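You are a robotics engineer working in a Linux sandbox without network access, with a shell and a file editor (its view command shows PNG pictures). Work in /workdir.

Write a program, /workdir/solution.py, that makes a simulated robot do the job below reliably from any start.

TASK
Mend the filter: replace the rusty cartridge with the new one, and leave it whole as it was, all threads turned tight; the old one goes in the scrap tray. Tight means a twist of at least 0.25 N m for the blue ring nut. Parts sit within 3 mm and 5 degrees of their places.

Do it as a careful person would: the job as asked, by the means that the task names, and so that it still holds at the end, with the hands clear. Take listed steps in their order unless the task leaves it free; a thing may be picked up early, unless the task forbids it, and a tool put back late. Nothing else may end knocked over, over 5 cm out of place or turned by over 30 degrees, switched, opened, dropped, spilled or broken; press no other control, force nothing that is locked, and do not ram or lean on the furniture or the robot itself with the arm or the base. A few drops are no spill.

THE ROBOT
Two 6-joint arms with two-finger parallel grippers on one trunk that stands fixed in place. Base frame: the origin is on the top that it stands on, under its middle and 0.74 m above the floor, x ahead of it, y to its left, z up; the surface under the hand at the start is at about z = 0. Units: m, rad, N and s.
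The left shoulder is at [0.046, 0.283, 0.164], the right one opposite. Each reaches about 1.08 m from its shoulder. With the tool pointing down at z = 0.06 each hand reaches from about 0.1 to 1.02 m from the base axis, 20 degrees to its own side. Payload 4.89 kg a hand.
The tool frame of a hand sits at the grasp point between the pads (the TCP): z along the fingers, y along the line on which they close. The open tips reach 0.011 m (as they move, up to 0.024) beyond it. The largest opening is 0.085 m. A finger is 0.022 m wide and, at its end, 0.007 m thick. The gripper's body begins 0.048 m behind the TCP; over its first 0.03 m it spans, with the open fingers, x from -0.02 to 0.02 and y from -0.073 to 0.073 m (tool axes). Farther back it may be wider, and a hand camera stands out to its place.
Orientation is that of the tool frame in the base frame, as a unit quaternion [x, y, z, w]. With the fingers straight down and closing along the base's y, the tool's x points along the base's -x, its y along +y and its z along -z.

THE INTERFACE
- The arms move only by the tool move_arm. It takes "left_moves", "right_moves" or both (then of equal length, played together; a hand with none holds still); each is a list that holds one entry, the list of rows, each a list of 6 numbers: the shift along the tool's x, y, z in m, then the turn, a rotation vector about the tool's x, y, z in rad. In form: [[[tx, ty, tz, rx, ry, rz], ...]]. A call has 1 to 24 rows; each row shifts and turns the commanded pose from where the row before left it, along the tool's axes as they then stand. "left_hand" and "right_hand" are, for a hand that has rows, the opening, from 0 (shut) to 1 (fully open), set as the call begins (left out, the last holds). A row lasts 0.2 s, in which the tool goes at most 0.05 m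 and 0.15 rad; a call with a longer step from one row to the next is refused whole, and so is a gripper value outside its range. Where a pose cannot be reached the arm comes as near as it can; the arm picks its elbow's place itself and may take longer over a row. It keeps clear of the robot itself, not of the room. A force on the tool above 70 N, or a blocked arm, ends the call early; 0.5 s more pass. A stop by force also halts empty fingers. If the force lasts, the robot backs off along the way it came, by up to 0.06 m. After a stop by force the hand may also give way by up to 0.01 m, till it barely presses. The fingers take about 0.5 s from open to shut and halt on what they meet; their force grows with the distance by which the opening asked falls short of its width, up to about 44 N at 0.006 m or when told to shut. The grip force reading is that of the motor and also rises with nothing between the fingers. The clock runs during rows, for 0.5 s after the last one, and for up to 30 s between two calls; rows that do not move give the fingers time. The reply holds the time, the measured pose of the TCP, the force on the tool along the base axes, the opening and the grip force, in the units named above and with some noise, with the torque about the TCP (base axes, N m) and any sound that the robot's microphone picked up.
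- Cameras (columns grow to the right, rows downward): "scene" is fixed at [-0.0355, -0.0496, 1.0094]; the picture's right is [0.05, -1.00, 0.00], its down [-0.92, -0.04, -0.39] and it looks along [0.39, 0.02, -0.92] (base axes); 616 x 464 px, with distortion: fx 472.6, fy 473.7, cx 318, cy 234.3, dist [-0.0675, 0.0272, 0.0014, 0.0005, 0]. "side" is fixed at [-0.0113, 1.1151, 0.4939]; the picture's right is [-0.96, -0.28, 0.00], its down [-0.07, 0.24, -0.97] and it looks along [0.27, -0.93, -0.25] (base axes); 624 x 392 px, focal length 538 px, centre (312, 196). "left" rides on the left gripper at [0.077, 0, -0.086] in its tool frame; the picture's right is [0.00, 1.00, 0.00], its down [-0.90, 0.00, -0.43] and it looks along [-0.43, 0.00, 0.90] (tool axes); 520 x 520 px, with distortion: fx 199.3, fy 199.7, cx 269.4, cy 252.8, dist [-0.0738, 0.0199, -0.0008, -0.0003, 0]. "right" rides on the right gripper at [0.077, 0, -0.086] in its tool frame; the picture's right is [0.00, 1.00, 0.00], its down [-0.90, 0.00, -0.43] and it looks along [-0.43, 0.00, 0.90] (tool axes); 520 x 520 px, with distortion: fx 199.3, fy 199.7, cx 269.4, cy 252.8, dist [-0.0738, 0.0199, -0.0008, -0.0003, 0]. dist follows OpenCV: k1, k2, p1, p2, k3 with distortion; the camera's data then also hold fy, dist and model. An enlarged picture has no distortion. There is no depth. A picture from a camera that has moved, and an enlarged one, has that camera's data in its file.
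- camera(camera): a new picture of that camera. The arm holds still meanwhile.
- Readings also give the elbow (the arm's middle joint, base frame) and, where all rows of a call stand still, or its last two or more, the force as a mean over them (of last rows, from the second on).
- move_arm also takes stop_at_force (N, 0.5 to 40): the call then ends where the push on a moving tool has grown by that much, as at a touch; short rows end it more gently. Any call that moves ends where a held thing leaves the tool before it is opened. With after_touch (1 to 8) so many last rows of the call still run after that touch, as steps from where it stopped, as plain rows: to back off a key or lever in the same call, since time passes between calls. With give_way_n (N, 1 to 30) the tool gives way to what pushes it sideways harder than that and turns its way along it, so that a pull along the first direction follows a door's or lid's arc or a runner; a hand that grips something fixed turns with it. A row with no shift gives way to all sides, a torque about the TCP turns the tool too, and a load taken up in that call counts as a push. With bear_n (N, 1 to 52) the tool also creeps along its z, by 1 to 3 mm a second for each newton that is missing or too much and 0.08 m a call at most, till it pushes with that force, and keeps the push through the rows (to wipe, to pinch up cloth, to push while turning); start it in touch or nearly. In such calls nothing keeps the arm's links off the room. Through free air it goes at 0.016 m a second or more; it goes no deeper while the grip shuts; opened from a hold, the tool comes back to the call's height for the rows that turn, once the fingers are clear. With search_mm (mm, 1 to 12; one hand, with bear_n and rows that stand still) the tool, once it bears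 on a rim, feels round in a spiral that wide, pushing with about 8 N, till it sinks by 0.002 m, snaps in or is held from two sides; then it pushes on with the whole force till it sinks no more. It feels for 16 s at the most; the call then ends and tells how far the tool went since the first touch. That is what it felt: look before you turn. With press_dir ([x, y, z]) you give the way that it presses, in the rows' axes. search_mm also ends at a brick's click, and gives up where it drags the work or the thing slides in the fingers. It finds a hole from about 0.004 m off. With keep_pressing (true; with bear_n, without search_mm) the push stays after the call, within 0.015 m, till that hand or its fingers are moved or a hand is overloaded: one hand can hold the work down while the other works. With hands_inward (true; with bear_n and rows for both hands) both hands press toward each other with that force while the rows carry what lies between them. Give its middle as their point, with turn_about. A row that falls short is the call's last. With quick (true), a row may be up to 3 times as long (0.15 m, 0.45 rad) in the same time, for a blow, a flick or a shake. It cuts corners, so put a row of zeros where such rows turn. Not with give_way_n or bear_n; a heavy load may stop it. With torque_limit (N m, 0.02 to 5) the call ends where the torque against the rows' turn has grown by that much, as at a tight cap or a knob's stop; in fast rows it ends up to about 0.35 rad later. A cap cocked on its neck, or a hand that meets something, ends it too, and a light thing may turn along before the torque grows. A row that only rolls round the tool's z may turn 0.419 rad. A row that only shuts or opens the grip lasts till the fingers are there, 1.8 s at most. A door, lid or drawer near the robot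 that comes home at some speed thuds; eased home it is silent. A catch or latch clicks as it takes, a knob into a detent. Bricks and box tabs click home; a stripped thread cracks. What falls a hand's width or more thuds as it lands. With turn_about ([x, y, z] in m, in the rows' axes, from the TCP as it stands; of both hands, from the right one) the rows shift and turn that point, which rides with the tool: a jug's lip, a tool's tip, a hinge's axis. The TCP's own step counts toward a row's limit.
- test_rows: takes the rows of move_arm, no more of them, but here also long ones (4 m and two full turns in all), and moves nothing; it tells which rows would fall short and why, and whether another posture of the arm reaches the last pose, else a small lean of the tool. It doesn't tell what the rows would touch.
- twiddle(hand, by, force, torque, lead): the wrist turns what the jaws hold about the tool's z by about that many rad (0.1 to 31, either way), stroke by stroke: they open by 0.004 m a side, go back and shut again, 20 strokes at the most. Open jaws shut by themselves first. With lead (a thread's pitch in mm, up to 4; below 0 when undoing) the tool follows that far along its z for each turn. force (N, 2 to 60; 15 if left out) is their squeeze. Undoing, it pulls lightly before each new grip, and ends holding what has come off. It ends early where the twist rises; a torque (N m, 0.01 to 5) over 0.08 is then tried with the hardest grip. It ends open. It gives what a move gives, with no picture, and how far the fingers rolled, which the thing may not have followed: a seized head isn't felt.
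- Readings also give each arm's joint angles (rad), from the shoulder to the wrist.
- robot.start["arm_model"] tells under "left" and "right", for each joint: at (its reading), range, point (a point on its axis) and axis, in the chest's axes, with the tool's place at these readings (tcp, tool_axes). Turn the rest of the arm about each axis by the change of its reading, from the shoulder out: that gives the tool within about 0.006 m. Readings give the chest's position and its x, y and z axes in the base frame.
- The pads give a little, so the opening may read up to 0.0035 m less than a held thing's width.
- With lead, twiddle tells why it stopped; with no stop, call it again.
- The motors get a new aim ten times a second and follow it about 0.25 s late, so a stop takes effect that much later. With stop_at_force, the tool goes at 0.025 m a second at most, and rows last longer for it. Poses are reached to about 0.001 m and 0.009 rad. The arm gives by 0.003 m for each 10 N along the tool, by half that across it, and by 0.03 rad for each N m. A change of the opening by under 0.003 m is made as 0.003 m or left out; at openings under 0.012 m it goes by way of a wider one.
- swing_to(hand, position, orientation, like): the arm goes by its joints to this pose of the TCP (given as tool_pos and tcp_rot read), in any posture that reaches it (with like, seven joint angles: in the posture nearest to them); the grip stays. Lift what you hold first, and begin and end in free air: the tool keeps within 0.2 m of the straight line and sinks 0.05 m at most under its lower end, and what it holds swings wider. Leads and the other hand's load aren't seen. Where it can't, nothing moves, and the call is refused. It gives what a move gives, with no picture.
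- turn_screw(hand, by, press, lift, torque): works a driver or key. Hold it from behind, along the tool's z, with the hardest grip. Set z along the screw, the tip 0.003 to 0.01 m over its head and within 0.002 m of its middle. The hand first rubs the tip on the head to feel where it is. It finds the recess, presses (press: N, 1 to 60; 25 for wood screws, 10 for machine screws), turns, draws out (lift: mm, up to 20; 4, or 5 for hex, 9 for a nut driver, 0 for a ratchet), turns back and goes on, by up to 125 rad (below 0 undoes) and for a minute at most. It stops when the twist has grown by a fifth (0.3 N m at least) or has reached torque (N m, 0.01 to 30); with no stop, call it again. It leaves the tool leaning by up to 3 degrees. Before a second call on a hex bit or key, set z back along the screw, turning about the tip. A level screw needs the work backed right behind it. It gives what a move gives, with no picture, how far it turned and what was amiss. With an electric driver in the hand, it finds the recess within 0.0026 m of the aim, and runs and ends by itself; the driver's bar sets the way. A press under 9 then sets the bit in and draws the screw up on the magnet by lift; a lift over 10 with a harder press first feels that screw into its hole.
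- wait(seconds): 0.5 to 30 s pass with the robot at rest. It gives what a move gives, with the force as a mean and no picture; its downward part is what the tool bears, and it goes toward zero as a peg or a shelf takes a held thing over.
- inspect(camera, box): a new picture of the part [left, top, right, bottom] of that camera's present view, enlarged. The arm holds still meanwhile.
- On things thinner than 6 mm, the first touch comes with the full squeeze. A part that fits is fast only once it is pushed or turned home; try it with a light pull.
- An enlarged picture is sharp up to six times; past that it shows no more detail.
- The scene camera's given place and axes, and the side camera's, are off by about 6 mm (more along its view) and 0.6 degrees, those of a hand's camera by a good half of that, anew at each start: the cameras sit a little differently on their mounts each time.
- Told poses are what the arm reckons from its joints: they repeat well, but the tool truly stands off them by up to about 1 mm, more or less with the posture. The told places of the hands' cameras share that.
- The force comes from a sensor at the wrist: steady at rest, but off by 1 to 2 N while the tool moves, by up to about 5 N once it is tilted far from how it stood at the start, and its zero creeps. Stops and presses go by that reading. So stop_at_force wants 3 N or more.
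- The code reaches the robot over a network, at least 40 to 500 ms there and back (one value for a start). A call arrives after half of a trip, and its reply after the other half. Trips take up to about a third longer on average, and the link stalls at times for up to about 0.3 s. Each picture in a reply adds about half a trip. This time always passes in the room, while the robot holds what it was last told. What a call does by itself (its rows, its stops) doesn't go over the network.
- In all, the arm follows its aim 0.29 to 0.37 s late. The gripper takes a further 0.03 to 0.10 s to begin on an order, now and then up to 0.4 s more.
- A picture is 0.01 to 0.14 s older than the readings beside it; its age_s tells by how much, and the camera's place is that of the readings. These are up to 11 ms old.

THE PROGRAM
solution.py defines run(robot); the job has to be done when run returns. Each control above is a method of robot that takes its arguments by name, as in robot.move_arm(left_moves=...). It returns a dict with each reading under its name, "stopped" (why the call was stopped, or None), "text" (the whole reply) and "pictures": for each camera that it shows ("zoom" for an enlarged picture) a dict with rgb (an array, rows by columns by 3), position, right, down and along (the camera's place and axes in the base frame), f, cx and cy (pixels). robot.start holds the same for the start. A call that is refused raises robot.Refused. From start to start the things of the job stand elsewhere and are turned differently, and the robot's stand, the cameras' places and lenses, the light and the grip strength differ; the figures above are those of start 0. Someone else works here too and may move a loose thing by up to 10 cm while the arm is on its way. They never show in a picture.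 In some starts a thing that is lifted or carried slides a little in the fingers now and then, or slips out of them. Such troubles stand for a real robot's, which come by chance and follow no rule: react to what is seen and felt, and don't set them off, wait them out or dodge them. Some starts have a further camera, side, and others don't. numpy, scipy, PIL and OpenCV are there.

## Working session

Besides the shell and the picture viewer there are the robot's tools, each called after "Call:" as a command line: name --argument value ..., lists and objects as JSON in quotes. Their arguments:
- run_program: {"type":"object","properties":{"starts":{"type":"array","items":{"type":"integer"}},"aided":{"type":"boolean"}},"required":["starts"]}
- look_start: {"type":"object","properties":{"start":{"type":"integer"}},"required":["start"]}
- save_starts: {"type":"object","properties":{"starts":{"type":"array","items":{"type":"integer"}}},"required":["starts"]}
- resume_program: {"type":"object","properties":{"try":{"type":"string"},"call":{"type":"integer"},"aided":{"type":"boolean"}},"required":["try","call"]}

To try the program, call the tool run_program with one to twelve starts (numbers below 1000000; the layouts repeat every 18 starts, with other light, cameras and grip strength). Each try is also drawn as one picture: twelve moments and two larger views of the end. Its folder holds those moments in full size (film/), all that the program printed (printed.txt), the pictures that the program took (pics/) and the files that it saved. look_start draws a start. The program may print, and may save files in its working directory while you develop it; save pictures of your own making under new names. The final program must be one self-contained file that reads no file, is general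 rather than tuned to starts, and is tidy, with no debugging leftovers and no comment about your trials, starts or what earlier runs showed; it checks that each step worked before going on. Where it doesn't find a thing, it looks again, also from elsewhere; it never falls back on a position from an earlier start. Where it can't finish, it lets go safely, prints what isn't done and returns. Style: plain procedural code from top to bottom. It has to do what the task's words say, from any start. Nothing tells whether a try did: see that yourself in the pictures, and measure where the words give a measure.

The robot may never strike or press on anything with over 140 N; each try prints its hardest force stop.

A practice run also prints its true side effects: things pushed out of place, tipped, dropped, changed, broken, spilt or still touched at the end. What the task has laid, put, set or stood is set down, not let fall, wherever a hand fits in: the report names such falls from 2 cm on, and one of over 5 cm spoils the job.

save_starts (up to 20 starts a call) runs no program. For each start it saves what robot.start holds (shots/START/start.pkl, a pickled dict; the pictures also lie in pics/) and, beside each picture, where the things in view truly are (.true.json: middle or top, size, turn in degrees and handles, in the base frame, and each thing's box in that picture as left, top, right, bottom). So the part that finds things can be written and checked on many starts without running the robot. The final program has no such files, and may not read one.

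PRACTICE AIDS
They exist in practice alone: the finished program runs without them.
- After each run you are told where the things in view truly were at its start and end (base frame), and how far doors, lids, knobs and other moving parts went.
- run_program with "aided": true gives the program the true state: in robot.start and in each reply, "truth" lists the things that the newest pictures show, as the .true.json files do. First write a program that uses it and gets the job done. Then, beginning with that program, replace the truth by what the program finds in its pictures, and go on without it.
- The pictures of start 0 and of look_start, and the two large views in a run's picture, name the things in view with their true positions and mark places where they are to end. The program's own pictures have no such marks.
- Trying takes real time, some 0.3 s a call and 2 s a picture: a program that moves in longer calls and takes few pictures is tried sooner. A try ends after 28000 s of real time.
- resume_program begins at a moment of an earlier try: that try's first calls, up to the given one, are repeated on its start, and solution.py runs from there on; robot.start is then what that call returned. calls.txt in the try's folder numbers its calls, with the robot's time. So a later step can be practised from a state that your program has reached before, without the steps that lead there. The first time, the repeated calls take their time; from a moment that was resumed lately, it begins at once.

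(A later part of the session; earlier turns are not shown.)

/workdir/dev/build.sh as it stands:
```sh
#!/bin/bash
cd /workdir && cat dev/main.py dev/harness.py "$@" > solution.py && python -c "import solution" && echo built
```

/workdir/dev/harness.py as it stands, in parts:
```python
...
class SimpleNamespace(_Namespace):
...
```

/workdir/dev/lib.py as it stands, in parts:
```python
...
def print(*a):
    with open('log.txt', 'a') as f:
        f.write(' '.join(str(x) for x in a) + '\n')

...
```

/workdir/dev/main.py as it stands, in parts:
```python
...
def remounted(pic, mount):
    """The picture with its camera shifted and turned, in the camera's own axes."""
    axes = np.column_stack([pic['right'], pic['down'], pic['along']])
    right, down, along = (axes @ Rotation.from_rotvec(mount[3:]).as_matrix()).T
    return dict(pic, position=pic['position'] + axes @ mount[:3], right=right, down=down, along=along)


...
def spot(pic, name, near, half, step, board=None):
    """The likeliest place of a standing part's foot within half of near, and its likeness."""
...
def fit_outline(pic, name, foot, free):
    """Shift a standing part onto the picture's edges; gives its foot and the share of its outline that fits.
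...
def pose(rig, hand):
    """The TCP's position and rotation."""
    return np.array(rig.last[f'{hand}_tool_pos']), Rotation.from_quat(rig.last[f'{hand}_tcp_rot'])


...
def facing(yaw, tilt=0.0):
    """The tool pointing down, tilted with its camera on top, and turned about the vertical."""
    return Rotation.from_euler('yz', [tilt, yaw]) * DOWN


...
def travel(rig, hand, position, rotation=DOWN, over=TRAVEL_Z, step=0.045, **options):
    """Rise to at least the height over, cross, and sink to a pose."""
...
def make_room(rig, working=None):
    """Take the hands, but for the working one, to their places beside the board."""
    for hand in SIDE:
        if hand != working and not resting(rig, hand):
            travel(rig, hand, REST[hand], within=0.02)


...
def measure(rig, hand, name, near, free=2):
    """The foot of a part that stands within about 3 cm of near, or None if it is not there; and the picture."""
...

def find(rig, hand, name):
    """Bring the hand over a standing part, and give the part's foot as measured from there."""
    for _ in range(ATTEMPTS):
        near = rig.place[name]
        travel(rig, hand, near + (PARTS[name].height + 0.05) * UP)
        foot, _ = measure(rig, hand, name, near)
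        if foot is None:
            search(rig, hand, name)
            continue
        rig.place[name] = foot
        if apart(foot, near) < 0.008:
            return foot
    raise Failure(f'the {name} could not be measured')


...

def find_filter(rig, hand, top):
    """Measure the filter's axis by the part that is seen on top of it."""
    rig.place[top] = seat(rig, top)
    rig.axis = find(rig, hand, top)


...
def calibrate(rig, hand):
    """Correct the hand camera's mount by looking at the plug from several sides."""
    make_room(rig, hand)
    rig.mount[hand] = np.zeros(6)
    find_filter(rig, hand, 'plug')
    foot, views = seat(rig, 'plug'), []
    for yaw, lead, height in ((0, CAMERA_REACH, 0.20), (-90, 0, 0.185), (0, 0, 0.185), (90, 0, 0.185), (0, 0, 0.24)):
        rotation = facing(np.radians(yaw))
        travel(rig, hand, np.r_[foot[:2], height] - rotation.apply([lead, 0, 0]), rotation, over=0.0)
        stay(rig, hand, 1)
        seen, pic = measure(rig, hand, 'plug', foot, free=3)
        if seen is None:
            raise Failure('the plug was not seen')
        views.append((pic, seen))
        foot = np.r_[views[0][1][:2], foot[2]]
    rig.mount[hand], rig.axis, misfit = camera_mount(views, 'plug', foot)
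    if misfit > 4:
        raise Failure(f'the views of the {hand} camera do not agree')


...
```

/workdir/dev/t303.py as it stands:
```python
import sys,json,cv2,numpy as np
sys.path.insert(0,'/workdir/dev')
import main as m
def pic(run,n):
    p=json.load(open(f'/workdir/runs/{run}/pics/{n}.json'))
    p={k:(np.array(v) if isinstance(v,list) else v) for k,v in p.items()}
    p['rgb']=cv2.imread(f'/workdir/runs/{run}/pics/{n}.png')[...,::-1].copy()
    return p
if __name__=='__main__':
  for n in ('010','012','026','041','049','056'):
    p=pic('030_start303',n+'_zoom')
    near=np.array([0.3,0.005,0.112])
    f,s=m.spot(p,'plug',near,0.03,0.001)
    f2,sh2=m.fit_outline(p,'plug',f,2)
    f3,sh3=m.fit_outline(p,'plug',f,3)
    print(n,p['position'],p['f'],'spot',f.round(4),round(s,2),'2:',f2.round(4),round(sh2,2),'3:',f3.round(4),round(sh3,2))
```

```bash
cd /workdir; python - <<'E'
p='dev/main.py'
s=open(p).read()
def rep(a,b):
    global s
    assert s.count(a)==1,(s.count(a),a)
    s=s.replace(a,b)
rep("def find(rig, hand, name):","def find(rig, hand, name, free=2):")
rep("""        foot, _ = measure(rig, hand, name, near)
        if foot is None:
            search""","""        foot, _ = measure(rig, hand, name, near, free)
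        if foot is None:
            search""")
rep("def find_filter(rig, hand, top):","def find_filter(rig, hand, top, free=2):")
rep("rig.axis = find(rig, hand, top)","rig.axis = find(rig, hand, top, free)")
rep("""    find_filter(rig, hand, 'plug')
    foot, views""","""    find_filter(rig, hand, 'plug', free=3)
    foot, views""")
open(p,'w').write(s)
E
cat > dev/t303b.py <<'E'
from t303 import *
for n in ('010','017','022','026','029','035'):
    p0=pic('030_start303',n+'_zoom'); out=[]
    for d in (-25,-20,-15,15,20,25):
        p=m.remounted(p0,np.array([0,0,d/1000,0,0,0]))
        f,s=m.spot(p,'plug',np.array([0.3,0.005,0.112]),0.03,0.001)
        f3,sh3=m.fit_outline(p,'plug',f,3)
        out.append(f'{d}: {s:.2f} {sh3:.2f} z{1000*(f3[2]-0.1131):.0f}')
    print(n,' | '.join(out))
E
cd dev; python t303b.py; cat > margins.py <<'E'
import glob,re,sys,numpy as np
from collections import defaultdict
R=defaultdict(list)
for f in sorted(glob.glob('/workdir/runs/0[12]*_start*/log.txt')):
    run=f.split('/')[-2]
    if int(run[:3])<int(sys.argv[1]): continue
    stack=[]; last=None
    for l in open(f):
        ind=(len(l)-len(l.lstrip()))//2; s=l.strip()
        if s.startswith('>'): stack=stack[:ind]+[s.split()[1]]
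        else: stack=stack[:ind]
        if 'recover' in stack: continue
        if s.startswith('FORCED WRONG'): skip=True
        mm=re.match(r'= spot (.*?) \[(.*?)\] (\S+) .*, (\S+)\)',s)
        if mm:
            z=mm[2].split()[2]
            z='' if mm[1] not in('plug','dome','new cartridge','rusty cartridge') else ('mat' if float(z)<0.02 else 'seat')
            ctx=stack[0] if stack else ''
            last=(mm[1],z,ctx,'wide' if float(mm[3])>0.1 else 'near')
            R[last+('score',)].append((float(mm[4]),run))
        mm=re.match(r'= fit_outline .* (\d) -> .*, (\S+)\)',s)
        if mm and last: R[last+('share'+mm[1],)].append((float(mm[2]),run))
for k in sorted(R):
    v=sorted(x for x in R[k] if x[0]>0.15)
    a=np.array([x[0] for x in v])
    print(*k,len(a),'med %.2f'%np.median(a),'low',[(round(x,2),r[-3:].lstrip('t')) for x,r in v[:4]])
E
python margins.py 19
```

```text
010 -25: 0.95 1.00 z23 | -20: 0.96 1.00 z18 | -15: 0.97 1.00 z14 | 15: 0.96 1.00 z-13 | 20: 0.93 1.00 z-18 | 25: 0.89 1.00 z-22
017 -25: 0.89 1.00 z23 | -20: 0.92 0.71 z27 | -15: 0.93 1.00 z14 | 15: 0.94 0.89 z-1 | 20: 0.93 0.86 z-5 | 25: 0.91 0.86 z-10
022 -25: 0.92 0.99 z23 | -20: 0.95 0.99 z19 | -15: 0.95 0.99 z14 | 15: 0.95 0.99 z-13 | 20: 0.91 0.99 z-17 | 25: 0.86 0.99 z-22
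026 -25: 0.95 1.00 z23 | -20: 0.97 1.00 z18 | -15: 0.97 1.00 z14 | 15: 0.97 1.00 z-13 | 20: 0.93 1.00 z-18 | 25: 0.88 1.00 z-22
029 -25: 0.93 1.00 z23 | -20: 0.94 1.00 z18 | -15: 0.96 1.00 z13 | 15: 0.95 0.99 z-13 | 20: 0.93 1.00 z-18 | 25: 0.86 1.00 z-23
035 -25: 0.95 0.53 z4 | -20: 0.95 1.00 z19 | -15: 0.96 1.00 z14 | 15: 0.96 1.00 z-13 | 20: 0.96 1.00 z-18 | 25: 0.94 1.00 z-22
dome mat fit_part near score 44 med 0.95 low [(0.9, '55'), (0.92, '42'), (0.92, '49'), (0.92, '49')]
dome mat fit_part near share2 44 med 0.98 low [(0.89, '45'), (0.94, '68'), (0.95, '200'), (0.95, '201')]
dome mat fit_part wide score 6 med 0.98 low [(0.84, '55'), (0.9, '49'), (0.97, '53'), (0.98, '52')]
dome mat pick_up near score 12 med 0.94 low [(0.93, '112'), (0.94, '107'), (0.94, '116'), (0.94, '113')]
dome mat set_down near score 12 med 0.94 low [(0.93, '112'), (0.93, '115'), (0.94, '116'), (0.94, '113')]
dome mat take_off near score 69 med 0.95 low [(0.89, '55'), (0.91, '50'), (0.91, '49'), (0.91, '42')]
dome mat take_off near share2 69 med 0.98 low [(0.89, '45'), (0.9, '45'), (0.94, '200'), (0.95, '40')]
dome mat take_off wide score 2 med 0.97 low [(0.95, '54'), (0.99, '56')]
dome seat fit_part near score 35 med 0.67 low [(0.63, '55'), (0.64, '43'), (0.64, '202'), (0.64, '56')]
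dome seat fit_part near share2 35 med 0.79 low [(0.75, '73'), (0.76, '68'), (0.77, '202'), (0.77, '45')]
dome seat insert near score 12 med 0.66 low [(0.65, '115'), (0.65, '110'), (0.65, '116'), (0.66, '117')]
dome seat pick_up near score 24 med 0.67 low [(0.58, '33'), (0.64, '35'), (0.64, '116'), (0.64, '115')]
dome seat take_off near score 62 med 0.66 low [(0.61, '41'), (0.63, '55'), (0.63, '50'), (0.63, '50')]
dome seat take_off near share2 62 med 0.79 low [(0.75, '45'), (0.75, '67'), (0.76, '37'), (0.76, '59')]
new cartridge mat  wide score 12 med 0.75 low [(0.68, '116'), (0.7, '108'), (0.7, '110'), (0.71, '118')]
new cartridge mat fit_part near score 78 med 0.77 low [(0.71, '69'), (0.72, '46'), (0.72, '50'), (0.72, '200')]
new cartridge mat fit_part near share2 78 med 1.00 low [(1.0, '41'), (1.0, '200'), (1.0, '201'), (1.0, '202')]
new cartridge mat fit_part wide score 6 med 0.83 low [(0.73, '53'), (0.74, '53'), (0.82, '62'), (0.83, '66')]
new cartridge mat pick_up near score 20 med 0.75 low [(0.66, '30'), (0.67, '33'), (0.69, '35'), (0.71, '32')]
new cartridge mat prepare wide score 68 med 0.75 low [(0.61, '53'), (0.61, '53'), (0.63, '200'), (0.64, '32')]
new cartridge mat survey wide score 12 med 0.74 low [(0.61, '118'), (0.64, '111'), (0.7, '110'), (0.71, '117')]
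new cartridge mat take_off wide score 140 med 0.75 low [(0.51, '66'), (0.62, '60'), (0.63, '42'), (0.63, '42')]
new cartridge seat find near score 12 med 0.72 low [(0.69, '107'), (0.69, '116'), (0.7, '109'), (0.7, '110')]
new cartridge seat fit_part near score 91 med 0.77 low [(0.68, '203'), (0.68, '207'), (0.69, '73'), (0.7, '79')]
new cartridge seat fit_part near share2 91 med 1.00 low [(0.76, '78'), (0.86, '75'), (0.91, '59'), (0.97, '42')]
new cartridge seat insert near score 12 med 0.75 low [(0.71, '110'), (0.72, '113'), (0.72, '109'), (0.74, '108')]
nut   near score 12 med 0.66 low [(0.64, '115'), (0.64, '110'), (0.65, '116'), (0.65, '114')]
nut  prepare wide score 68 med 0.74 low [(0.62, '79'), (0.66, '206'), (0.69, '30'), (0.7, '47')]
nut  screw_tight near score 35 med 0.66 low [(0.63, '55'), (0.64, '43'), (0.64, '44'), (0.64, '69')]
nut  screw_tight near share2 35 med 0.80 low [(0.75, '59'), (0.76, '45'), (0.77, '49'), (0.77, '77')]
nut  survey wide score 12 med 0.72 low [(0.71, '115'), (0.71, '107'), (0.72, '118'), (0.72, '109')]
plug mat fit_part near score 47 med 1.00 low [(1.0, '200'), (1.0, '201'), (1.0, '202'), (1.0, '203')]
plug mat fit_part near share2 47 med 1.00 low [(1.0, '200'), (1.0, '201'), (1.0, '202'), (1.0, '203')]
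plug mat fit_part wide score 5 med 1.00 low [(0.98, '58'), (1.0, '44'), (1.0, '56'), (1.0, '66')]
plug mat pick_up near score 12 med 1.00 low [(1.0, '107'), (1.0, '108'), (1.0, '109'), (1.0, '110')]
plug mat set_down near score 12 med 1.00 low [(1.0, '107'), (1.0, '108'), (1.0, '109'), (1.0, '110')]
plug mat take_off near score 66 med 1.00 low [(1.0, '36'), (1.0, '37'), (1.0, '38'), (1.0, '38')]
plug mat take_off near share2 66 med 1.00 low [(1.0, '36'), (1.0, '37'), (1.0, '38'), (1.0, '38')]
plug mat take_off wide score 2 med 1.00 low [(1.0, '49'), (1.0, '68')]
plug seat calibrate near score 120 med 0.95 low [(0.89, '111'), (0.9, '108'), (0.9, '118'), (0.9, '110')]
plug seat do_up_nut near score 12 med 0.97 low [(0.96, '109'), (0.96, '111'), (0.97, '113'), (0.97, '107')]
plug seat find near score 24 med 0.99 low [(0.96, '111'), (0.96, '108'), (0.96, '118'), (0.97, '109')]
plug seat fit_part near score 82 med 1.00 low [(1.0, '200'), (1.0, '200'), (1.0, '201'), (1.0, '201')]
plug seat fit_part near share2 82 med 1.00 low [(1.0, '200'), (1.0, '200'), (1.0, '201'), (1.0, '201')]
plug seat insert near score 12 med 1.00 low [(1.0, '107'), (1.0, '108'), (1.0, '109'), (1.0, '110')]
plug seat pick_up near score 18 med 1.00 low [(1.0, '107'), (1.0, '108'), (1.0, '109'), (1.0, '110')]
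plug seat prepare near score 834 med 0.95 low [(0.77, '75'), (0.8, '75'), (0.8, '67'), (0.8, '33')]
plug seat prepare near share2 154 med 1.00 low [(0.54, '45'), (0.6, '45'), (0.64, '67'), (0.65, '60')]
plug seat prepare near share3 620 med 1.00 low [(0.72, '203'), (0.8, '77'), (0.82, '205'), (0.83, '40')]
plug seat prepare wide score 1 med 0.94 low [(0.94, '45')]
plug seat screw_tight near score 70 med 0.97 low [(0.94, '45'), (0.95, '45'), (0.96, '46'), (0.96, '64')]
plug seat screw_tight near share2 70 med 1.00 low [(0.96, '202'), (0.97, '68'), (0.97, '73'), (0.98, '205')]
plug seat take_off near score 58 med 1.00 low [(1.0, '36'), (1.0, '37'), (1.0, '38'), (1.0, '39')]
plug seat take_off near share2 58 med 1.00 low [(1.0, '36'), (1.0, '37'), (1.0, '38'), (1.0, '39')]
plug seat undo_nut near score 12 med 0.97 low [(0.96, '109'), (0.96, '114'), (0.97, '116'), (0.97, '117')]
plug seat unscrew near score 68 med 0.97 low [(0.95, '45'), (0.96, '67'), (0.96, '71'), (0.96, '47')]
plug seat unscrew near share2 62 med 1.00 low [(0.98, '50'), (0.99, '41'), (0.99, '67'), (1.0, '36')]
rusty cartridge mat scrap near score 38 med 1.14 low [(1.08, '75'), (1.1, '207'), (1.1, '54'), (1.1, '68')]
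rusty cartridge mat scrap near share2 38 med 0.93 low [(0.82, '207'), (0.82, '52'), (0.82, '59'), (0.84, '53')]
rusty cartridge mat set_down near score 12 med 1.13 low [(1.07, '107'), (1.1, '109'), (1.11, '116'), (1.11, '112')]
rusty cartridge seat pick_up near score 23 med 1.17 low [(0.65, '116'), (1.05, '113'), (1.06, '110'), (1.08, '108')]
rusty cartridge seat pick_up wide score 1 med 1.25 low [(1.25, '115')]
rusty cartridge seat scrap near score 57 med 1.18 low [(1.13, '201'), (1.14, '68'), (1.14, '48'), (1.15, '75')]
rusty cartridge seat scrap near share2 57 med 0.95 low [(0.73, '67'), (0.9, '45'), (0.91, '203'), (0.91, '44')]
spigot  find near score 12 med 1.00 low [(0.97, '107'), (0.97, '113'), (0.98, '111'), (0.99, '117')]
spigot  fit_part near score 78 med 1.00 low [(0.97, '68'), (0.98, '71'), (0.98, '65'), (0.98, '71')]
spigot  fit_part near share2 78 med 1.00 low [(1.0, '41'), (1.0, '200'), (1.0, '201'), (1.0, '202')]
tray   wide score 24 med 0.92 low [(0.87, '110'), (0.88, '115'), (0.89, '113'), (0.9, '108')]
tray  prepare wide score 68 med 0.93 low [(0.83, '49'), (0.83, '49'), (0.85, '203'), (0.9, '64')]
tray  scrap wide score 146 med 0.91 low [(0.77, '71'), (0.77, '45'), (0.86, '51'), (0.87, '48')]
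tray  survey wide score 12 med 0.93 low [(0.82, '113'), (0.92, '108'), (0.93, '109'), (0.93, '114')]
tray  take_off wide score 140 med 0.92 low [(0.9, '45'), (0.9, '45'), (0.91, '45'), (0.91, '65')]
```

```bash
cd /workdir; cp dev/main.py solution.py; cp dev/main.py dev/main_v4.py; python -c "import solution"; md5sum solution.py
```

```text
c3481b846131dcb6aad2f83406076999  solution.py
```

Call:
run_program --starts '[303,312,313,314,315,316,317,318,319,320,321,322]'

```text
start 303: the program ran to its end; ended at 996 s after 557 calls; force stops 0; side effects: none; picture: runs/031_start303/film.png
truly, at the start (base frame, m): new cartridge middle [0.226, 0.263, 0.045], turned -131.0 degrees; red end plug middle [0.3, 0.005, 0.124], turned -90.0 degrees; clear filter dome middle [0.3, 0.005, 0.1], turned -90.0 degrees; blue ring nut middle [0.3, 0.005, 0.058], turned -90.0 degrees; rusty cartridge middle [0.3, 0.005, 0.086], turned -90.0 degrees; scrap tray top [0.305, -0.22, 0.016], turned -90.0 degrees; water filter leaflet middle [0.622, 0.005, 0.133], turned -90.0 degrees; scrap tray middle [0.305, -0.22, 0.027], turned -90.0 degrees; water filter work board middle [0.35, 0.005, 0.011], turned -90.0 degrees; brass filter head middle [0.3, 0.005, 0.042], turned -90.0 degrees
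truly, at the end (base frame, m): new cartridge middle [0.3, 0.004, 0.086], turned -132.0 degrees; red end plug middle [0.3, 0.004, 0.124], turned -72.0 degrees; clear filter dome middle [0.3, 0.004, 0.1], turned -88.0 degrees; blue ring nut middle [0.3, 0.004, 0.058], turned 45.0 degrees; rusty cartridge middle [0.311, -0.222, 0.049], turned -89.0 degrees; scrap tray top [0.305, -0.221, 0.016], turned -90.0 degrees; scrap tray middle [0.305, -0.221, 0.027], turned -90.0 degrees

start 312: the program ran to its end; ended at 789 s after 378 calls; force stops 0; side effects: none; picture: runs/031_start312/film.png
truly, at the start (base frame, m): new cartridge middle [0.269, 0.159, 0.045], turned -136.0 degrees; red end plug middle [0.3, 0.005, 0.124], turned -90.0 degrees; clear filter dome middle [0.3, 0.005, 0.1], turned -90.0 degrees; blue ring nut middle [0.3, 0.005, 0.058], turned -90.0 degrees; rusty cartridge middle [0.3, 0.005, 0.086], turned -90.0 degrees; scrap tray top [0.305, -0.22, 0.016], turned -90.0 degrees; water filter leaflet middle [0.622, 0.005, 0.133], turned -90.0 degrees; scrap tray middle [0.305, -0.22, 0.027], turned -90.0 degrees; water filter work board middle [0.35, 0.005, 0.011], turned -90.0 degrees; brass filter head middle [0.3, 0.005, 0.042], turned -90.0 degrees
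truly, at the end (base frame, m): new cartridge middle [0.3, 0.006, 0.086], turned -137.0 degrees; red end plug middle [0.3, 0.005, 0.124], turned -91.0 degrees; clear filter dome middle [0.301, 0.005, 0.1], turned -90.0 degrees; blue ring nut middle [0.3, 0.005, 0.058], turned -17.0 degrees; rusty cartridge middle [0.315, -0.222, 0.049], turned -89.0 degrees; scrap tray top [0.305, -0.22, 0.016], turned -90.0 degrees; scrap tray middle [0.305, -0.22, 0.027], turned -90.0 degrees
Trouble: the dome slipped out of the fingers
Trouble: the dome does not come off

start 313: the program ran to its end; ended at 682 s after 323 calls; force stops 0; side effects: none; picture: runs/031_start313/film.png
truly, at the start (base frame, m): new cartridge middle [0.179, 0.19, 0.045], turned 122.0 degrees; red end plug middle [0.25, 0.055, 0.124], turned -90.0 degrees; clear filter dome middle [0.25, 0.055, 0.1], turned -90.0 degrees; blue ring nut middle [0.25, 0.055, 0.058], turned -90.0 degrees; rusty cartridge middle [0.25, 0.055, 0.086], turned -90.0 degrees; scrap tray top [0.255, -0.17, 0.016], turned -90.0 degrees; water filter leaflet middle [0.572, 0.055, 0.133], turned -90.0 degrees; scrap tray middle [0.255, -0.17, 0.027], turned -90.0 degrees
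truly, at the end (base frame, m): new cartridge middle [0.25, 0.055, 0.086], turned 128.0 degrees; red end plug middle [0.25, 0.055, 0.124], turned -91.0 degrees; clear filter dome middle [0.25, 0.055, 0.1], turned -90.0 degrees; blue ring nut middle [0.25, 0.055, 0.058], turned 48.0 degrees; rusty cartridge middle [0.264, -0.168, 0.049], turned -89.0 degrees; scrap tray top [0.255, -0.17, 0.016], turned -90.0 degrees; scrap tray middle [0.255, -0.17, 0.027], turned -90.0 degrees

start 314: the program ran to its end; ended at 726 s after 356 calls; force stops 0; side effects: none; picture: runs/031_start314/film.png
truly, at the start (base frame, m): new cartridge middle [0.253, 0.215, 0.045], turned -162.0 degrees; red end plug middle [0.3, 0.005, 0.124], turned -90.0 degrees; clear filter dome middle [0.3, 0.005, 0.1], turned -90.0 degrees; blue ring nut middle [0.3, 0.005, 0.058], turned -90.0 degrees; rusty cartridge middle [0.3, 0.005, 0.086], turned -90.0 degrees; scrap tray top [0.305, -0.22, 0.016], turned -90.0 degrees; water filter leaflet middle [0.628, 0.023, 0.133], turned -90.0 degrees; scrap tray middle [0.305, -0.22, 0.027], turned -90.0 degrees; water filter work board middle [0.35, 0.005, 0.011], turned -90.0 degrees; brass filter head middle [0.3, 0.005, 0.042], turned -90.0 degrees
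truly, at the end (base frame, m): new cartridge middle [0.299, 0.005, 0.086], turned -165.0 degrees; red end plug middle [0.298, 0.005, 0.124], turned -80.0 degrees; clear filter dome middle [0.3, 0.005, 0.1], turned -88.0 degrees; blue ring nut middle [0.299, 0.005, 0.058], turned 46.0 degrees; rusty cartridge middle [0.314, -0.221, 0.049], turned -89.0 degrees; scrap tray top [0.304, -0.22, 0.016], turned -90.0 degrees; scrap tray middle [0.304, -0.22, 0.027], turned -90.0 degrees
Trouble: the plug slipped out of the fingers

start 315: the program ran to its end; ended at 671 s after 324 calls; force stops 0; side effects: none; picture: runs/031_start315/film.png
truly, at the start (base frame, m): new cartridge middle [0.218, 0.222, 0.045], turned 131.0 degrees; red end plug middle [0.3, 0.005, 0.124], turned -90.0 degrees; clear filter dome middle [0.3, 0.005, 0.1], turned -90.0 degrees; blue ring nut middle [0.3, 0.005, 0.058], turned -90.0 degrees; rusty cartridge middle [0.3, 0.005, 0.086], turned -90.0 degrees; scrap tray top [0.305, -0.22, 0.016], turned -90.0 degrees; water filter leaflet middle [0.631, 0.007, 0.133], turned -89.0 degrees; scrap tray middle [0.305, -0.22, 0.027], turned -90.0 degrees
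truly, at the end (base frame, m): new cartridge middle [0.299, 0.006, 0.086], turned 131.0 degrees; red end plug middle [0.298, 0.006, 0.124], turned -90.0 degrees; clear filter dome middle [0.299, 0.005, 0.1], turned -91.0 degrees; blue ring nut middle [0.299, 0.006, 0.058], turned 45.0 degrees; rusty cartridge middle [0.314, -0.222, 0.049], turned -89.0 degrees; scrap tray top [0.305, -0.22, 0.016], turned -90.0 degrees; scrap tray middle [0.305, -0.22, 0.027], turned -90.0 degrees

start 316: the program ran to its end; ended at 825 s after 411 calls; force stops 0; side effects: none; picture: runs/031_start316/film.png
truly, at the start (base frame, m): new cartridge middle [0.263, 0.248, 0.045], turned -66.0 degrees; red end plug middle [0.3, 0.055, 0.124], turned -90.0 degrees; clear filter dome middle [0.3, 0.055, 0.1], turned -90.0 degrees; blue ring nut middle [0.3, 0.055, 0.058], turned -90.0 degrees; rusty cartridge middle [0.3, 0.055, 0.086], turned -90.0 degrees; scrap tray top [0.305, -0.17, 0.016], turned -90.0 degrees; water filter leaflet middle [0.622, 0.055, 0.133], turned -90.0 degrees; water filter work board middle [0.35, 0.055, 0.011], turned -90.0 degrees; brass filter head middle [0.3, 0.055, 0.042], turned -90.0 degrees; scrap tray middle [0.305, -0.17, 0.027], turned -90.0 degrees
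truly, at the end (base frame, m): new cartridge middle [0.302, 0.055, 0.086], turned -144.0 degrees; red end plug middle [0.302, 0.055, 0.124], turned -90.0 degrees; clear filter dome middle [0.301, 0.055, 0.1], turned -89.0 degrees; blue ring nut middle [0.301, 0.055, 0.058], turned 45.0 degrees; rusty cartridge middle [0.315, -0.169, 0.049], turned -89.0 degrees; scrap tray top [0.306, -0.17, 0.016], turned -90.0 degrees; scrap tray middle [0.306, -0.17, 0.027], turned -90.0 degrees
Trouble: the new cartridge slipped out of the fingers

start 317: the program ran to its end; ended at 762 s after 386 calls; force stops 0; side effects: none; picture: runs/031_start317/film.png
truly, at the start (base frame, m): new cartridge middle [0.245, 0.198, 0.045], turned 157.0 degrees; red end plug middle [0.3, 0.005, 0.124], turned -90.0 degrees; clear filter dome middle [0.3, 0.005, 0.1], turned -90.0 degrees; blue ring nut middle [0.3, 0.005, 0.058], turned -90.0 degrees; rusty cartridge middle [0.3, 0.005, 0.086], turned -90.0 degrees; scrap tray top [0.305, -0.22, 0.016], turned -90.0 degrees; water filter leaflet middle [0.622, 0.005, 0.133], turned -90.0 degrees; scrap tray middle [0.305, -0.22, 0.027], turned -90.0 degrees; water filter work board middle [0.35, 0.005, 0.011], turned -90.0 degrees; brass filter head middle [0.3, 0.005, 0.042], turned -90.0 degrees
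truly, at the end (base frame, m): new cartridge middle [0.3, 0.006, 0.086], turned 147.0 degrees; red end plug middle [0.3, 0.006, 0.124], turned 100.0 degrees; clear filter dome middle [0.3, 0.006, 0.1], turned -90.0 degrees; blue ring nut middle [0.3, 0.006, 0.058], turned 70.0 degrees; rusty cartridge middle [0.314, -0.22, 0.049], turned -89.0 degrees; scrap tray top [0.305, -0.219, 0.016], turned -90.0 degrees; scrap tray middle [0.305, -0.219, 0.027], turned -90.0 degrees
Trouble: the plug slipped out of the fingers

start 318: the program ran to its end; ended at 755 s after 321 calls; force stops 0; side effects: none; picture: runs/031_start318/film.png
truly, at the start (base frame, m): new cartridge middle [0.263, 0.178, 0.045], turned -99.0 degrees; red end plug middle [0.3, 0.005, 0.124], turned -90.0 degrees; clear filter dome middle [0.3, 0.005, 0.1], turned -90.0 degrees; blue ring nut middle [0.3, 0.005, 0.058], turned -90.0 degrees; rusty cartridge middle [0.3, 0.005, 0.086], turned -90.0 degrees; scrap tray top [0.305, -0.22, 0.016], turned -90.0 degrees; water filter leaflet middle [0.628, -0.012, 0.133], turned -89.0 degrees; scrap tray middle [0.305, -0.22, 0.027], turned -90.0 degrees
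truly, at the end (base frame, m): new cartridge middle [0.3, 0.006, 0.086], turned -102.0 degrees; red end plug middle [0.3, 0.006, 0.124], turned -91.0 degrees; clear filter dome middle [0.3, 0.005, 0.1], turned -91.0 degrees; blue ring nut middle [0.3, 0.005, 0.058], turned 40.0 degrees; rusty cartridge middle [0.314, -0.221, 0.049], turned -89.0 degrees; scrap tray top [0.305, -0.22, 0.016], turned -90.0 degrees; scrap tray middle [0.305, -0.22, 0.027], turned -90.0 degrees; boot dryer key middle [0.636, 0.74, 0.19], slid to -0.0 (shut 0.0, open 0.004)
truly, parts that move: boot dryer key slides from 0 (shut) to 4 (open) mm: -0 at the start, -0 to -0 on the way, -0 at the end

start 319: the program ran to its end; ended at 698 s after 326 calls; force stops 0; side effects: none; picture: runs/031_start319/film.png
truly, at the start (base frame, m): new cartridge middle [0.248, 0.223, 0.045], turned -148.0 degrees; red end plug middle [0.25, -0.045, 0.124], turned -90.0 degrees; clear filter dome middle [0.25, -0.045, 0.1], turned -90.0 degrees; blue ring nut middle [0.25, -0.045, 0.058], turned -90.0 degrees; rusty cartridge middle [0.25, -0.045, 0.086], turned -90.0 degrees; scrap tray top [0.255, -0.27, 0.016], turned -90.0 degrees; water filter leaflet middle [0.581, -0.01, 0.133], turned -90.0 degrees
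truly, at the end (base frame, m): new cartridge middle [0.25, -0.044, 0.086], turned -149.0 degrees; red end plug middle [0.25, -0.044, 0.124], turned -90.0 degrees; clear filter dome middle [0.251, -0.044, 0.099], turned -91.0 degrees; blue ring nut middle [0.25, -0.045, 0.058], turned 42.0 degrees; rusty cartridge middle [0.263, -0.27, 0.049], turned -88.0 degrees; scrap tray top [0.255, -0.27, 0.016], turned -90.0 degrees; scrap tray middle [0.255, -0.27, 0.027], turned -90.0 degrees

start 320: the program ran to its end; ended at 717 s after 323 calls; force stops 0; side effects: none; picture: runs/031_start320/film.png
truly, at the start (base frame, m): new cartridge middle [0.249, 0.212, 0.045], turned 101.0 degrees; red end plug middle [0.3, 0.005, 0.124], turned -90.0 degrees; clear filter dome middle [0.3, 0.005, 0.1], turned -90.0 degrees; blue ring nut middle [0.3, 0.005, 0.058], turned -90.0 degrees; rusty cartridge middle [0.3, 0.005, 0.086], turned -90.0 degrees; scrap tray top [0.305, -0.22, 0.016], turned -90.0 degrees; water filter leaflet middle [0.628, 0.005, 0.133], turned -89.0 degrees; scrap tray middle [0.305, -0.22, 0.027], turned -90.0 degrees; water filter work board middle [0.35, 0.005, 0.011], turned -90.0 degrees; brass filter head middle [0.3, 0.005, 0.042], turned -90.0 degrees
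truly, at the end (base frame, m): new cartridge middle [0.3, 0.005, 0.086], turned 100.0 degrees; red end plug middle [0.3, 0.005, 0.124], turned -91.0 degrees; clear filter dome middle [0.301, 0.005, 0.1], turned -91.0 degrees; blue ring nut middle [0.3, 0.005, 0.058], turned 43.0 degrees; rusty cartridge middle [0.313, -0.219, 0.049], turned -89.0 degrees; scrap tray top [0.305, -0.22, 0.016], turned -90.0 degrees; scrap tray middle [0.305, -0.22, 0.027], turned -90.0 degrees

start 321: the program ran to its end; ended at 452 s after 269 calls; force stops 0; side effects: none; picture: runs/031_start321/film.png
truly, at the start (base frame, m): new cartridge middle [0.226, 0.263, 0.045], turned -131.0 degrees; red end plug middle [0.3, 0.005, 0.124], turned -90.0 degrees; clear filter dome middle [0.3, 0.005, 0.1], turned -90.0 degrees; blue ring nut middle [0.3, 0.005, 0.058], turned -90.0 degrees; rusty cartridge middle [0.3, 0.005, 0.086], turned -90.0 degrees; scrap tray top [0.305, -0.22, 0.016], turned -90.0 degrees; water filter leaflet middle [0.622, 0.005, 0.133], turned -90.0 degrees; scrap tray middle [0.305, -0.22, 0.027], turned -90.0 degrees; water filter work board middle [0.35, 0.005, 0.011], turned -90.0 degrees; brass filter head middle [0.3, 0.005, 0.042], turned -90.0 degrees
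truly, at the end (base frame, m): new cartridge middle [0.226, 0.263, 0.045], turned -131.0 degrees; red end plug middle [0.44, 0.039, 0.024], turned -88.0 degrees; clear filter dome middle [0.431, -0.115, 0.058], turned -89.0 degrees; blue ring nut middle [0.43, -0.114, 0.023], turned -30.0 degrees; rusty cartridge middle [0.312, -0.221, 0.049], turned -89.0 degrees; scrap tray top [0.305, -0.22, 0.016], turned -90.0 degrees; scrap tray middle [0.305, -0.22, 0.027], turned -90.0 degrees
truly, parts that move: boot dryer key slides from 0 (shut) to 4 (open) mm: -0 at the start, -0 to -0 on the way, -0 at the end
Trouble: the left hand cannot reach [0.225 0.264 0.069]
Trouble: the left hand cannot reach [0.225 0.264 0.069]
Trouble: the left hand cannot reach [0.225 0.264 0.069]
Trouble: the left hand cannot reach [0.225 0.264 0.069]
Trouble: the left hand cannot reach [0.225 0.264 0.069]
Not done: fit the new cartridge; fit the plug; fit the dome; screw the ring nut tight

start 322: the program ran to its end; ended at 717 s after 330 calls; force stops 0; side effects: none; picture: runs/031_start322/film.png
truly, at the start (base frame, m): new cartridge middle [0.242, 0.205, 0.045], turned 97.0 degrees; red end plug middle [0.25, 0.055, 0.124], turned -90.0 degrees; clear filter dome middle [0.25, 0.055, 0.1], turned -90.0 degrees; blue ring nut middle [0.25, 0.055, 0.058], turned -90.0 degrees; rusty cartridge middle [0.25, 0.055, 0.086], turned -90.0 degrees; scrap tray top [0.255, -0.17, 0.016], turned -90.0 degrees; water filter leaflet middle [0.574, 0.05, 0.133], turned -90.0 degrees; scrap tray middle [0.255, -0.17, 0.027], turned -90.0 degrees; water filter work board middle [0.3, 0.055, 0.011], turned -90.0 degrees
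truly, at the end (base frame, m): new cartridge middle [0.249, 0.056, 0.086], turned 96.0 degrees; red end plug middle [0.249, 0.056, 0.124], turned -90.0 degrees; clear filter dome middle [0.249, 0.056, 0.1], turned -92.0 degrees; blue ring nut middle [0.249, 0.056, 0.058], turned 51.0 degrees; rusty cartridge middle [0.262, -0.168, 0.049], turned -82.0 degrees; scrap tray top [0.255, -0.17, 0.016], turned -90.0 degrees; scrap tray middle [0.255, -0.17, 0.027], turned -90.0 degrees
```

```bash
cd /workdir; cat dev/reach.py; awk 'NR>=185 && NR<=225' runs/031_start321/calls.txt | tr '\n' ';'; echo; echo; grep -v move_arm runs/031_start303/calls.txt | awk '{printf "%s%s ", substr($4,1,1), $1}'; echo; for r in runs/0*_start{33,51,69,105}; do [ -f $r/log.txt ] && { echo $r; n=$(grep -n 'pick_up left new' $r/log.txt | head -1 | cut -d: -f1); sed -n "$n,$((n+14))p" $r/log.txt | grep '#[0-9]* t' | sed 's/^ *//' | cut -c1-330; }; done
```

```text
def run(robot):
    rig = SimpleNamespace(robot=robot, last=robot.start, held=None)
    out = open('reach.txt', 'w')
    make_room(rig)
    first = True
    for hand in SIDE:
        make_room(rig, hand)
        travel(rig, hand, np.array([0.4, 0.1 * SIDE[hand], 0.25]))
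        position, rotation = pose(rig, hand)
        for z in (0.045, 0.25):
            out.write(f'{hand} z {z}\n')
            for x in np.arange(0.15, 0.52, 0.05):
                text = ''
                for y in np.arange(0.4, -0.41, -0.05):
                    a = rotation.inv().apply(np.array([x, y, 0.25]) - position)
                    b = rotation.inv().apply([0, 0, z - 0.25])
                    r = robot.test_rows(**{f'{hand}_moves': [[[*a.tolist(), 0, 0, 0], [*b.tolist(), 0, 0, 0]]]})
                    if first or (abs(x - 0.15) < 1e-6 and abs(abs(y) - 0.4) < 1e-6):
                        print(hand, x, y, {k: v for k, v in r.items() if k != 'pictures'})
                        first = False
                    text += ' x' if 'short' in r['text'] and 'no row' not in r['text'].lower() else ' .'
                    open('raw.txt', 'a').write(f'{hand} {x:.2f} {y:.2f} {z} {r["text"]!r}\n')
                out.write(f'{x:.2f} {text}\n')
    out.close()
185 343.4 s move_arm;186 343.5 s camera;187 344.9 s move_arm;188 346.4 s move_arm;189 346.6 s inspect;190 348.9 s move_arm;191 350.3 s move_arm;192 350.4 s inspect;193 351.9 s move_arm;194 354.0 s move_arm;195 355.4 s move_arm;196 355.5 s inspect;197 356.8 s move_arm;198 360.0 s move_arm;199 360.9 s move_arm;200 361.9 s move_arm;201 362.9 s move_arm;202 363.9 s move_arm;203 365.2 s move_arm;204 367.8 s move_arm;205 369.2 s move_arm;206 370.3 s move_arm;207 370.5 s camera;208 372.0 s move_arm;209 373.5 s move_arm;210 373.6 s inspect;211 375.9 s move_arm;212 377.3 s move_arm;213 377.4 s inspect;214 378.9 s move_arm;215 381.1 s move_arm;216 382.4 s move_arm;217 382.6 s inspect;218 383.8 s move_arm;219 386.8 s move_arm;220 387.8 s move_arm;221 388.7 s move_arm;222 389.7 s move_arm;223 390.7 s move_arm;224 392.1 s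 move_arm;225 394.4 s move_arm;

c5 i8 i10 i14 i18 i21 i24 i28 i33 i37 i41 i44 i47 i51 i53 c110 i113 i125 c128 i131 i143 c146 i149 c156 i163 c166 i171 i175 i189 i194 i198 i210 i212 i215 i229 i231 w242 w246 w248 w250 w252 w254 w256 w258 w260 w262 w264 w266 w268 w270 w279 w283 w285 w287 w289 w291 w293 w295 w297 w299 w301 w303 w305 w307 w316 w320 w322 w324 w326 w328 w330 w332 w334 w336 w338 w340 w342 w344 w353 w357 w359 w361 w363 w365 w367 w369 w371 w373 w375 w377 w379 w381 w390 w394 w396 w398 w400 w402 w404 w406 w408 w410 w412 w414 w416 w418 w427 w431 w433 w435 w437 w439 w441 w443 w445 w447 w449 w451 w453 w455 w464 w468 w470 w472 w474 w476 w478 w480 w482 w484 w486 w488 w490 w492 w501 w505 w507 w509 w511 w513 w515 w517 w519 w521 w523 w525 w527 w529 w536 w540 w542 w544 w546 w548 i552 i553 
runs/020_start33
#164 t314 l 6 [0.2189 0.2648 0.3507] R[0.1 0.2 -0.3] F [0.1 0.1 -0.4] Tz -0.01 w 0.0851 gf 0.0  
#165 t316 l 6 [0.2203 0.2638 0.1282] R[0.1 0.1 0.1] F [-0.2 0.5 -0.2] Tz 0.0 w 0.0851 gf 0.1  
#167 t318 l 2 [0.2261 0.2637 0.1130] R[0.1 0.1 0.1] F [0.2 0.1 -0.5] Tz -0.01 w 0.0531 gf 0.1 {'left_hand': 0.624} 
#168 t321 l 13 [0.2265 0.2639 0.0716] R[0.1 0.1 0.1] F [-0.2 0.3 -0.5] Tz -0.01 w 0.0531 gf 0.0 {'stop_at_force': 6} ["left hand out of reach, approached as far as the arm can: row 12 (row 12: the arm would meet the robot's body; short by 0.003 m and 0.0 rad)"]
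#169 t322 l 2 [0.2266 0.2639 0.0717] R[0.1 0.1 0.1] F [-0.1 0.4 -0.4] Tz -0.01 w 0.0531 gf 0.1  
#170 t324 l 2 [0.2266 0.2639 0.0717] R[0.1 0.1 0.1] F [0.0 0.2 -0.6] Tz -0.01 w 0.0531 gf 0.1  
#171 t325 l 2 [0.2266 0.2638 0.0717] R[0.1 0.1 0.1] F [-0.2 0.5 -0.5] Tz -0.01 w 0.0531 gf 0.0  
#172 t326 l 2 [0.2266 0.2638 0.0717] R[0.1 0.1 0.1] F [-0.1 0.3 -0.7] Tz -0.01 w 0.0531 gf 0.0  
#173 t328 l 4 [0.2266 0.2638 0.0719] R[0.1 0.1 0.1] F [0.1 0.3 -0.1] Tz -0.02 w 0.0272 gf 16.7 {'left_hand': 0.259} 
runs/024_start51
#177 t335 l 3 [0.3000 0.0052 0.1904] R[-0.2 0.3 -0.0] F [-0.4 -1.1 -1.0] Tz -0.02 w 0.0851 gf 0.0  
#178 t337 l 7 [0.2244 0.2632 0.1897] R[-0.1 -0.0 -0.1] F [0.5 -0.8 -0.9] Tz -0.02 w 0.0851 gf 0.1  
#179 t338 l 3 [0.2260 0.2647 0.1280] R[-0.0 0.1 -0.1] F [-0.6 -1.5 -0.4] Tz -0.02 w 0.0851 gf 0.0  
#181 t340 l 2 [0.2246 0.2629 0.1133] R[0.0 0.0 -0.1] F [0.6 -0.4 -0.5] Tz -0.01 w 0.0531 gf 0.1 {'left_hand': 0.624} 
#182 t343 l 13 [0.2256 0.2630 0.0714] R[0.0 0.0 -0.1] F [0.1 -0.4 -0.3] Tz 0.0 w 0.0531 gf 0.1 {'stop_at_force': 6} 
#183 t345 l 2 [0.2257 0.2630 0.0714] R[0.0 0.0 -0.1] F [0.0 -0.2 -0.3] Tz 0.0 w 0.0531 gf 0.0  
#184 t346 l 2 [0.2257 0.2630 0.0714] R[0.0 0.0 -0.1] F [0.1 -0.4 -0.5] Tz 0.0 w 0.0531 gf 0.2  
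#185 t347 l 2 [0.2257 0.2630 0.0714] R[0.0 0.0 -0.1] F [0.0 -0.3 -0.4] Tz -0.01 w 0.0531 gf 0.1  
#186 t348 l 2 [0.2257 0.2630 0.0714] R[0.0 0.0 -0.1] F [-0.1 -0.2 -0.2] Tz -0.01 w 0.0531 gf 0.1  
runs/026_start51
#177 t334 l 3 [0.2999 0.0045 0.1901] R[0.0 -0.1 0.0] F [-0.8 -1.3 -1.0] Tz -0.03 w 0.0851 gf 0.1  
#178 t336 l 7 [0.2253 0.2632 0.1897] R[-0.2 0.3 0.5] F [-0.4 -0.9 0.0] Tz -0.02 w 0.0851 gf 0.1  
#179 t338 l 3 [0.2251 0.2648 0.1287] R[0.1 -0.1 -0.1] F [0.3 -1.4 0.4] Tz -0.01 w 0.0851 gf 0.0  
#181 t339 l 2 [0.2253 0.2625 0.1129] R[0.1 -0.1 -0.1] F [-0.2 -0.7 0.7] Tz 0.0 w 0.0531 gf 0.1 {'left_hand': 0.624} 
#182 t342 l 12 [0.2258 0.2623 0.0687] R[0.1 -0.2 -0.1] F [0.0 -1.1 -0.4] Tz 0.0 w 0.0531 gf 0.1 {'stop_at_force': 6} 
#183 t344 l 4 [0.2258 0.2623 0.0688] R[0.1 -0.1 -0.1] F [0.1 -0.6 -0.5] Tz -0.01 w 0.0272 gf 16.1 {'left_hand': 0.259} 
#184 t346 l 5 [0.2253 0.2624 0.0829] R[0.1 -0.1 -0.1] F [0.6 -1.4 -0.6] Tz -0.03 w 0.0272 gf 16.5 {'stop_at_force': 6} 
runs/028_start69
#266 t508 l 3 [0.2991 0.0053 0.1898] R[0.0 0.0 0.1] F [0.3 -0.3 0.4] Tz -0.02 w 0.0851 gf 0.1  
#267 t510 l 7 [0.2255 0.2645 0.1896] R[-0.3 0.1 -0.5] F [1.2 -0.2 0.9] Tz -0.01 w 0.0851 gf 0.0  
#268 t512 l 3 [0.2245 0.2643 0.1277] R[0.3 0.1 0.1] F [0.5 0.0 1.1] Tz 0.01 w 0.0851 gf 0.0  
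#270 t514 l 2 [0.2265 0.2631 0.1127] R[-0.1 -0.3 0.1] F [0.5 0.0 0.7] Tz 0.01 w 0.0532 gf 0.0 {'left_hand': 0.624} 
#271 t517 l 12 [0.2272 0.2632 0.0694] R[-0.0 -0.3 0.1] F [0.4 -0.1 1.2] Tz 0.03 w 0.0532 gf 0.0 {'stop_at_force': 6} 
#272 t519 l 4 [0.2272 0.2632 0.0695] R[-0.0 -0.3 0.1] F [0.7 -0.1 1.0] Tz 0.03 w 0.0272 gf 20.5 {'left_hand': 0.259} 
#273 t521 l 5 [0.2268 0.2631 0.0834] R[-0.0 -0.3 0.1] F [0.2 0.3 0.2] Tz -0.02 w 0.0272 gf 21.0 {'stop_at_force': 6} 
runs/018_start105
#164 t314 l 3 [0.2993 0.0047 0.1905] R[0.0 0.0 0.1] F [-0.3 0.4 -1.0] Tz -0.02 w 0.0853 gf 0.1  
#165 t317 l 7 [0.2295 0.2627 0.1892] R[-0.3 -0.2 -0.5] F [0.1 0.1 -0.2] Tz -0.01 w 0.0853 gf 0.1  
#166 t318 l 3 [0.2280 0.2617 0.1278] R[0.2 0.5 0.1] F [-0.5 0.3 -0.1] Tz 0.01 w 0.0853 gf 0.0  
#168 t320 l 2 [0.2259 0.2634 0.1129] R[-0.2 -0.2 0.1] F [0.0 -0.1 0.2] Tz 0.01 w 0.0533 gf 0.1 {'left_hand': 0.624} 
#169 t321 l 2 [0.2275 0.2624 0.1133] R[0.3 -0.1 0.1] F [0.0 0.4 0.1] Tz 0.0 w 0.0533 gf 0.1 {'left_hand': 0.624} 
#170 t322 l 2 [0.2264 0.2624 0.1133] R[-0.3 0.2 0.1] F [-0.1 0.4 0.0] Tz 0.01 w 0.0533 gf 0.2 {'left_hand': 0.624} 
#171 t326 l 13 [0.2261 0.2621 0.0684] R[-0.3 0.2 0.1] F [-0.2 0.2 -0.1] Tz -0.01 w 0.0533 gf 0.1 {'stop_at_force': 6} 
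#172 t327 l 4 [0.2262 0.2620 0.0686] R[-0.3 0.2 0.1] F [-0.4 0.2 0.2] Tz -0.02 w 0.0274 gf 18.7 {'left_hand': 0.259} 
#173 t329 l 5 [0.2262 0.2619 0.0834] R[-0.3 0.3 0.1] F [-0.6 0.4 -0.8] Tz -0.04 w 0.0274 gf 18.6 {'stop_at_force': 6} 
```

```bash
cd /workdir; cat > dev/reach2.py <<'E'


def run(robot):
    rig = SimpleNamespace(robot=robot, last=robot.start, held=None)
    make_room(rig)
    hand = 'left'
    travel(rig, hand, np.array([0.3, 0.15, 0.19]))
    position, rotation = pose(rig, hand)
    shown = set()
    for tilt in (0, 12, 25):
        print('tilt', tilt)
        goal = facing(0, np.radians(tilt))
        for x in (0.14, 0.18, 0.22, 0.26):
            text = ''
            for y in (0.14, 0.18, 0.22, 0.26, 0.30, 0.34, 0.38):
                a = np.r_[rotation.inv().apply(np.array([x, y, 0.19]) - position), (rotation.inv() * goal).as_rotvec()]
                b = np.r_[goal.inv().apply([0, 0, 0.069 - 0.19]), 0, 0, 0]
                r = robot.test_rows(**{f'{hand}_moves': [[a.tolist(), b.tolist()]]})
                key = r['text'][:25]
                if key not in shown:
                    shown.add(key)
                    open('raw.txt', 'a').write(repr({k: v for k, v in r.items() if k != 'pictures'}) + '\n')
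                import re
                got = re.findall(r'row (\d).*?short by ([\d.]+)', r['text'])
                text += ' %8s' % (','.join(f'{n}:{1000 * float(v):.0f}' for n, v in got) or '.')
            print(x, text)
E
cat dev/main.py dev/reach2.py > solution.py
```

```text
(no output)
```

Call:
run_program --starts '[321]' --aided true

```text
start 321: the program ran to its end; ended at 21 s after 89 calls; force stops 0; side effects: none; picture: runs/032_start321/film.png
truly, at the start (base frame, m): new cartridge middle [0.226, 0.263, 0.045], turned -131.0 degrees; red end plug middle [0.3, 0.005, 0.124], turned -90.0 degrees; clear filter dome middle [0.3, 0.005, 0.1], turned -90.0 degrees; blue ring nut middle [0.3, 0.005, 0.058], turned -90.0 degrees; rusty cartridge middle [0.3, 0.005, 0.086], turned -90.0 degrees; scrap tray top [0.305, -0.22, 0.016], turned -90.0 degrees; water filter leaflet middle [0.622, 0.005, 0.133], turned -90.0 degrees; scrap tray middle [0.305, -0.22, 0.027], turned -90.0 degrees; water filter work board middle [0.35, 0.005, 0.011], turned -90.0 degrees; brass filter head middle [0.3, 0.005, 0.042], turned -90.0 degrees
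truly, at the end (base frame, m): new cartridge middle [0.226, 0.263, 0.045], turned -131.0 degrees; red end plug middle [0.3, 0.005, 0.124], turned -90.0 degrees; clear filter dome middle [0.3, 0.005, 0.1], turned -90.0 degrees; blue ring nut middle [0.3, 0.005, 0.058], turned -90.0 degrees; rusty cartridge middle [0.3, 0.005, 0.086], turned -90.0 degrees; scrap tray top [0.305, -0.22, 0.016], turned -90.0 degrees; brass filter head middle [0.3, 0.005, 0.042], turned -90.0 degrees; water filter work board middle [0.35, 0.005, 0.011], turned -90.0 degrees; water filter leaflet middle [0.622, 0.005, 0.133], turned -90.0 degrees; scrap tray middle [0.305, -0.22, 0.027], turned -90.0 degrees
truly, parts that move: boot dryer key slides from 0 (shut) to 4 (open) mm: -0 at the start, -0 to -0 on the way, -0 at the end
tilt 0
0.14         .        .      2:8     2:89     1:18     1:53     1:83
0.18         .        .        .     2:72     2:96     1:27     1:57
0.22         .        .        .     2:13     2:72     2:86     1:21
0.26         .        .        .        .        .     2:39     2:47
tilt 12
0.14         .        .        .     2:71     1:18     1:50     1:79
0.18         .        .        .     2:40     2:69     1:20     1:47
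0.22         .        .        .        .     2:21     2:48    2:113
0.26         .        .        .        .        .        .        .
tilt 25
0.14         .        .        .    2:117     1:17     1:47     1:76
0.18         .        .        .        .     2:33     1:14     1:39
0.22         .        .        .        .        .        .        .
0.26         .        .        .        .        .        .        .
```

```bash
cd /workdir; cat runs/032_start321/raw.txt | cut -c1-700; cp dev/main_v4.py solution.py
```

```text
{'stopped': None, 'text': 'every row is in reach', 'every row is in reach': '', 'truth': [{'name': 'new cartridge', 'centre': [0.226, 0.263, 0.045], 'size': [0.028, 0.028, 0.066], 'yaw': -131.0, 'tilt': 0, 'foot_top_z': [0.012, 0.078]}, {'name': 'red end plug', 'centre': [0.3, 0.005, 0.124], 'size': [0.028, 0.028, 0.024], 'yaw': -90.0, 'tilt': 0, 'foot_top_z': [0.112, 0.136]}, {'name': 'clear filter dome', 'centre': [0.3, 0.005, 0.1], 'size': [0.049, 0.049, 0.091], 'yaw': -90.0, 'tilt': 0, 'foot_top_z': [0.054, 0.145]}, {'name': 'blue ring nut', 'centre': [0.3, 0.005, 0.058], 'size': [0.059, 0.059, 0.021], 'yaw': -90.0, 'tilt': 0, 'foot_top_z': [0.048, 0.069]}, {'name': 'rusty cartridge', 'c
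{'stopped': None, 'text': "left hand would fall short: row 2 (row 2: the arm would meet the robot's body; short by 0.008 m and 0.0 rad; no clear posture reaches the last pose from here; it does with the tool turned by [0.0, 0.262, 0.0] rad about the base axes)", 'left hand would fall short': "row 2 (row 2: the arm would meet the robot's body; short by 0.008 m and 0.0 rad; no clear posture reaches the last pose from here; it does with the tool turned by [0.0, 0.262, 0.0] rad about the base axes)", 'truth': [{'name': 'new cartridge', 'centre': [0.226, 0.263, 0.045], 'size': [0.028, 0.028, 0.066], 'yaw': -131.0, 'tilt': 0, 'foot_top_z': [0.012, 0.078]}, {'name': 'red end plug', 'centre': [0.3, 
```

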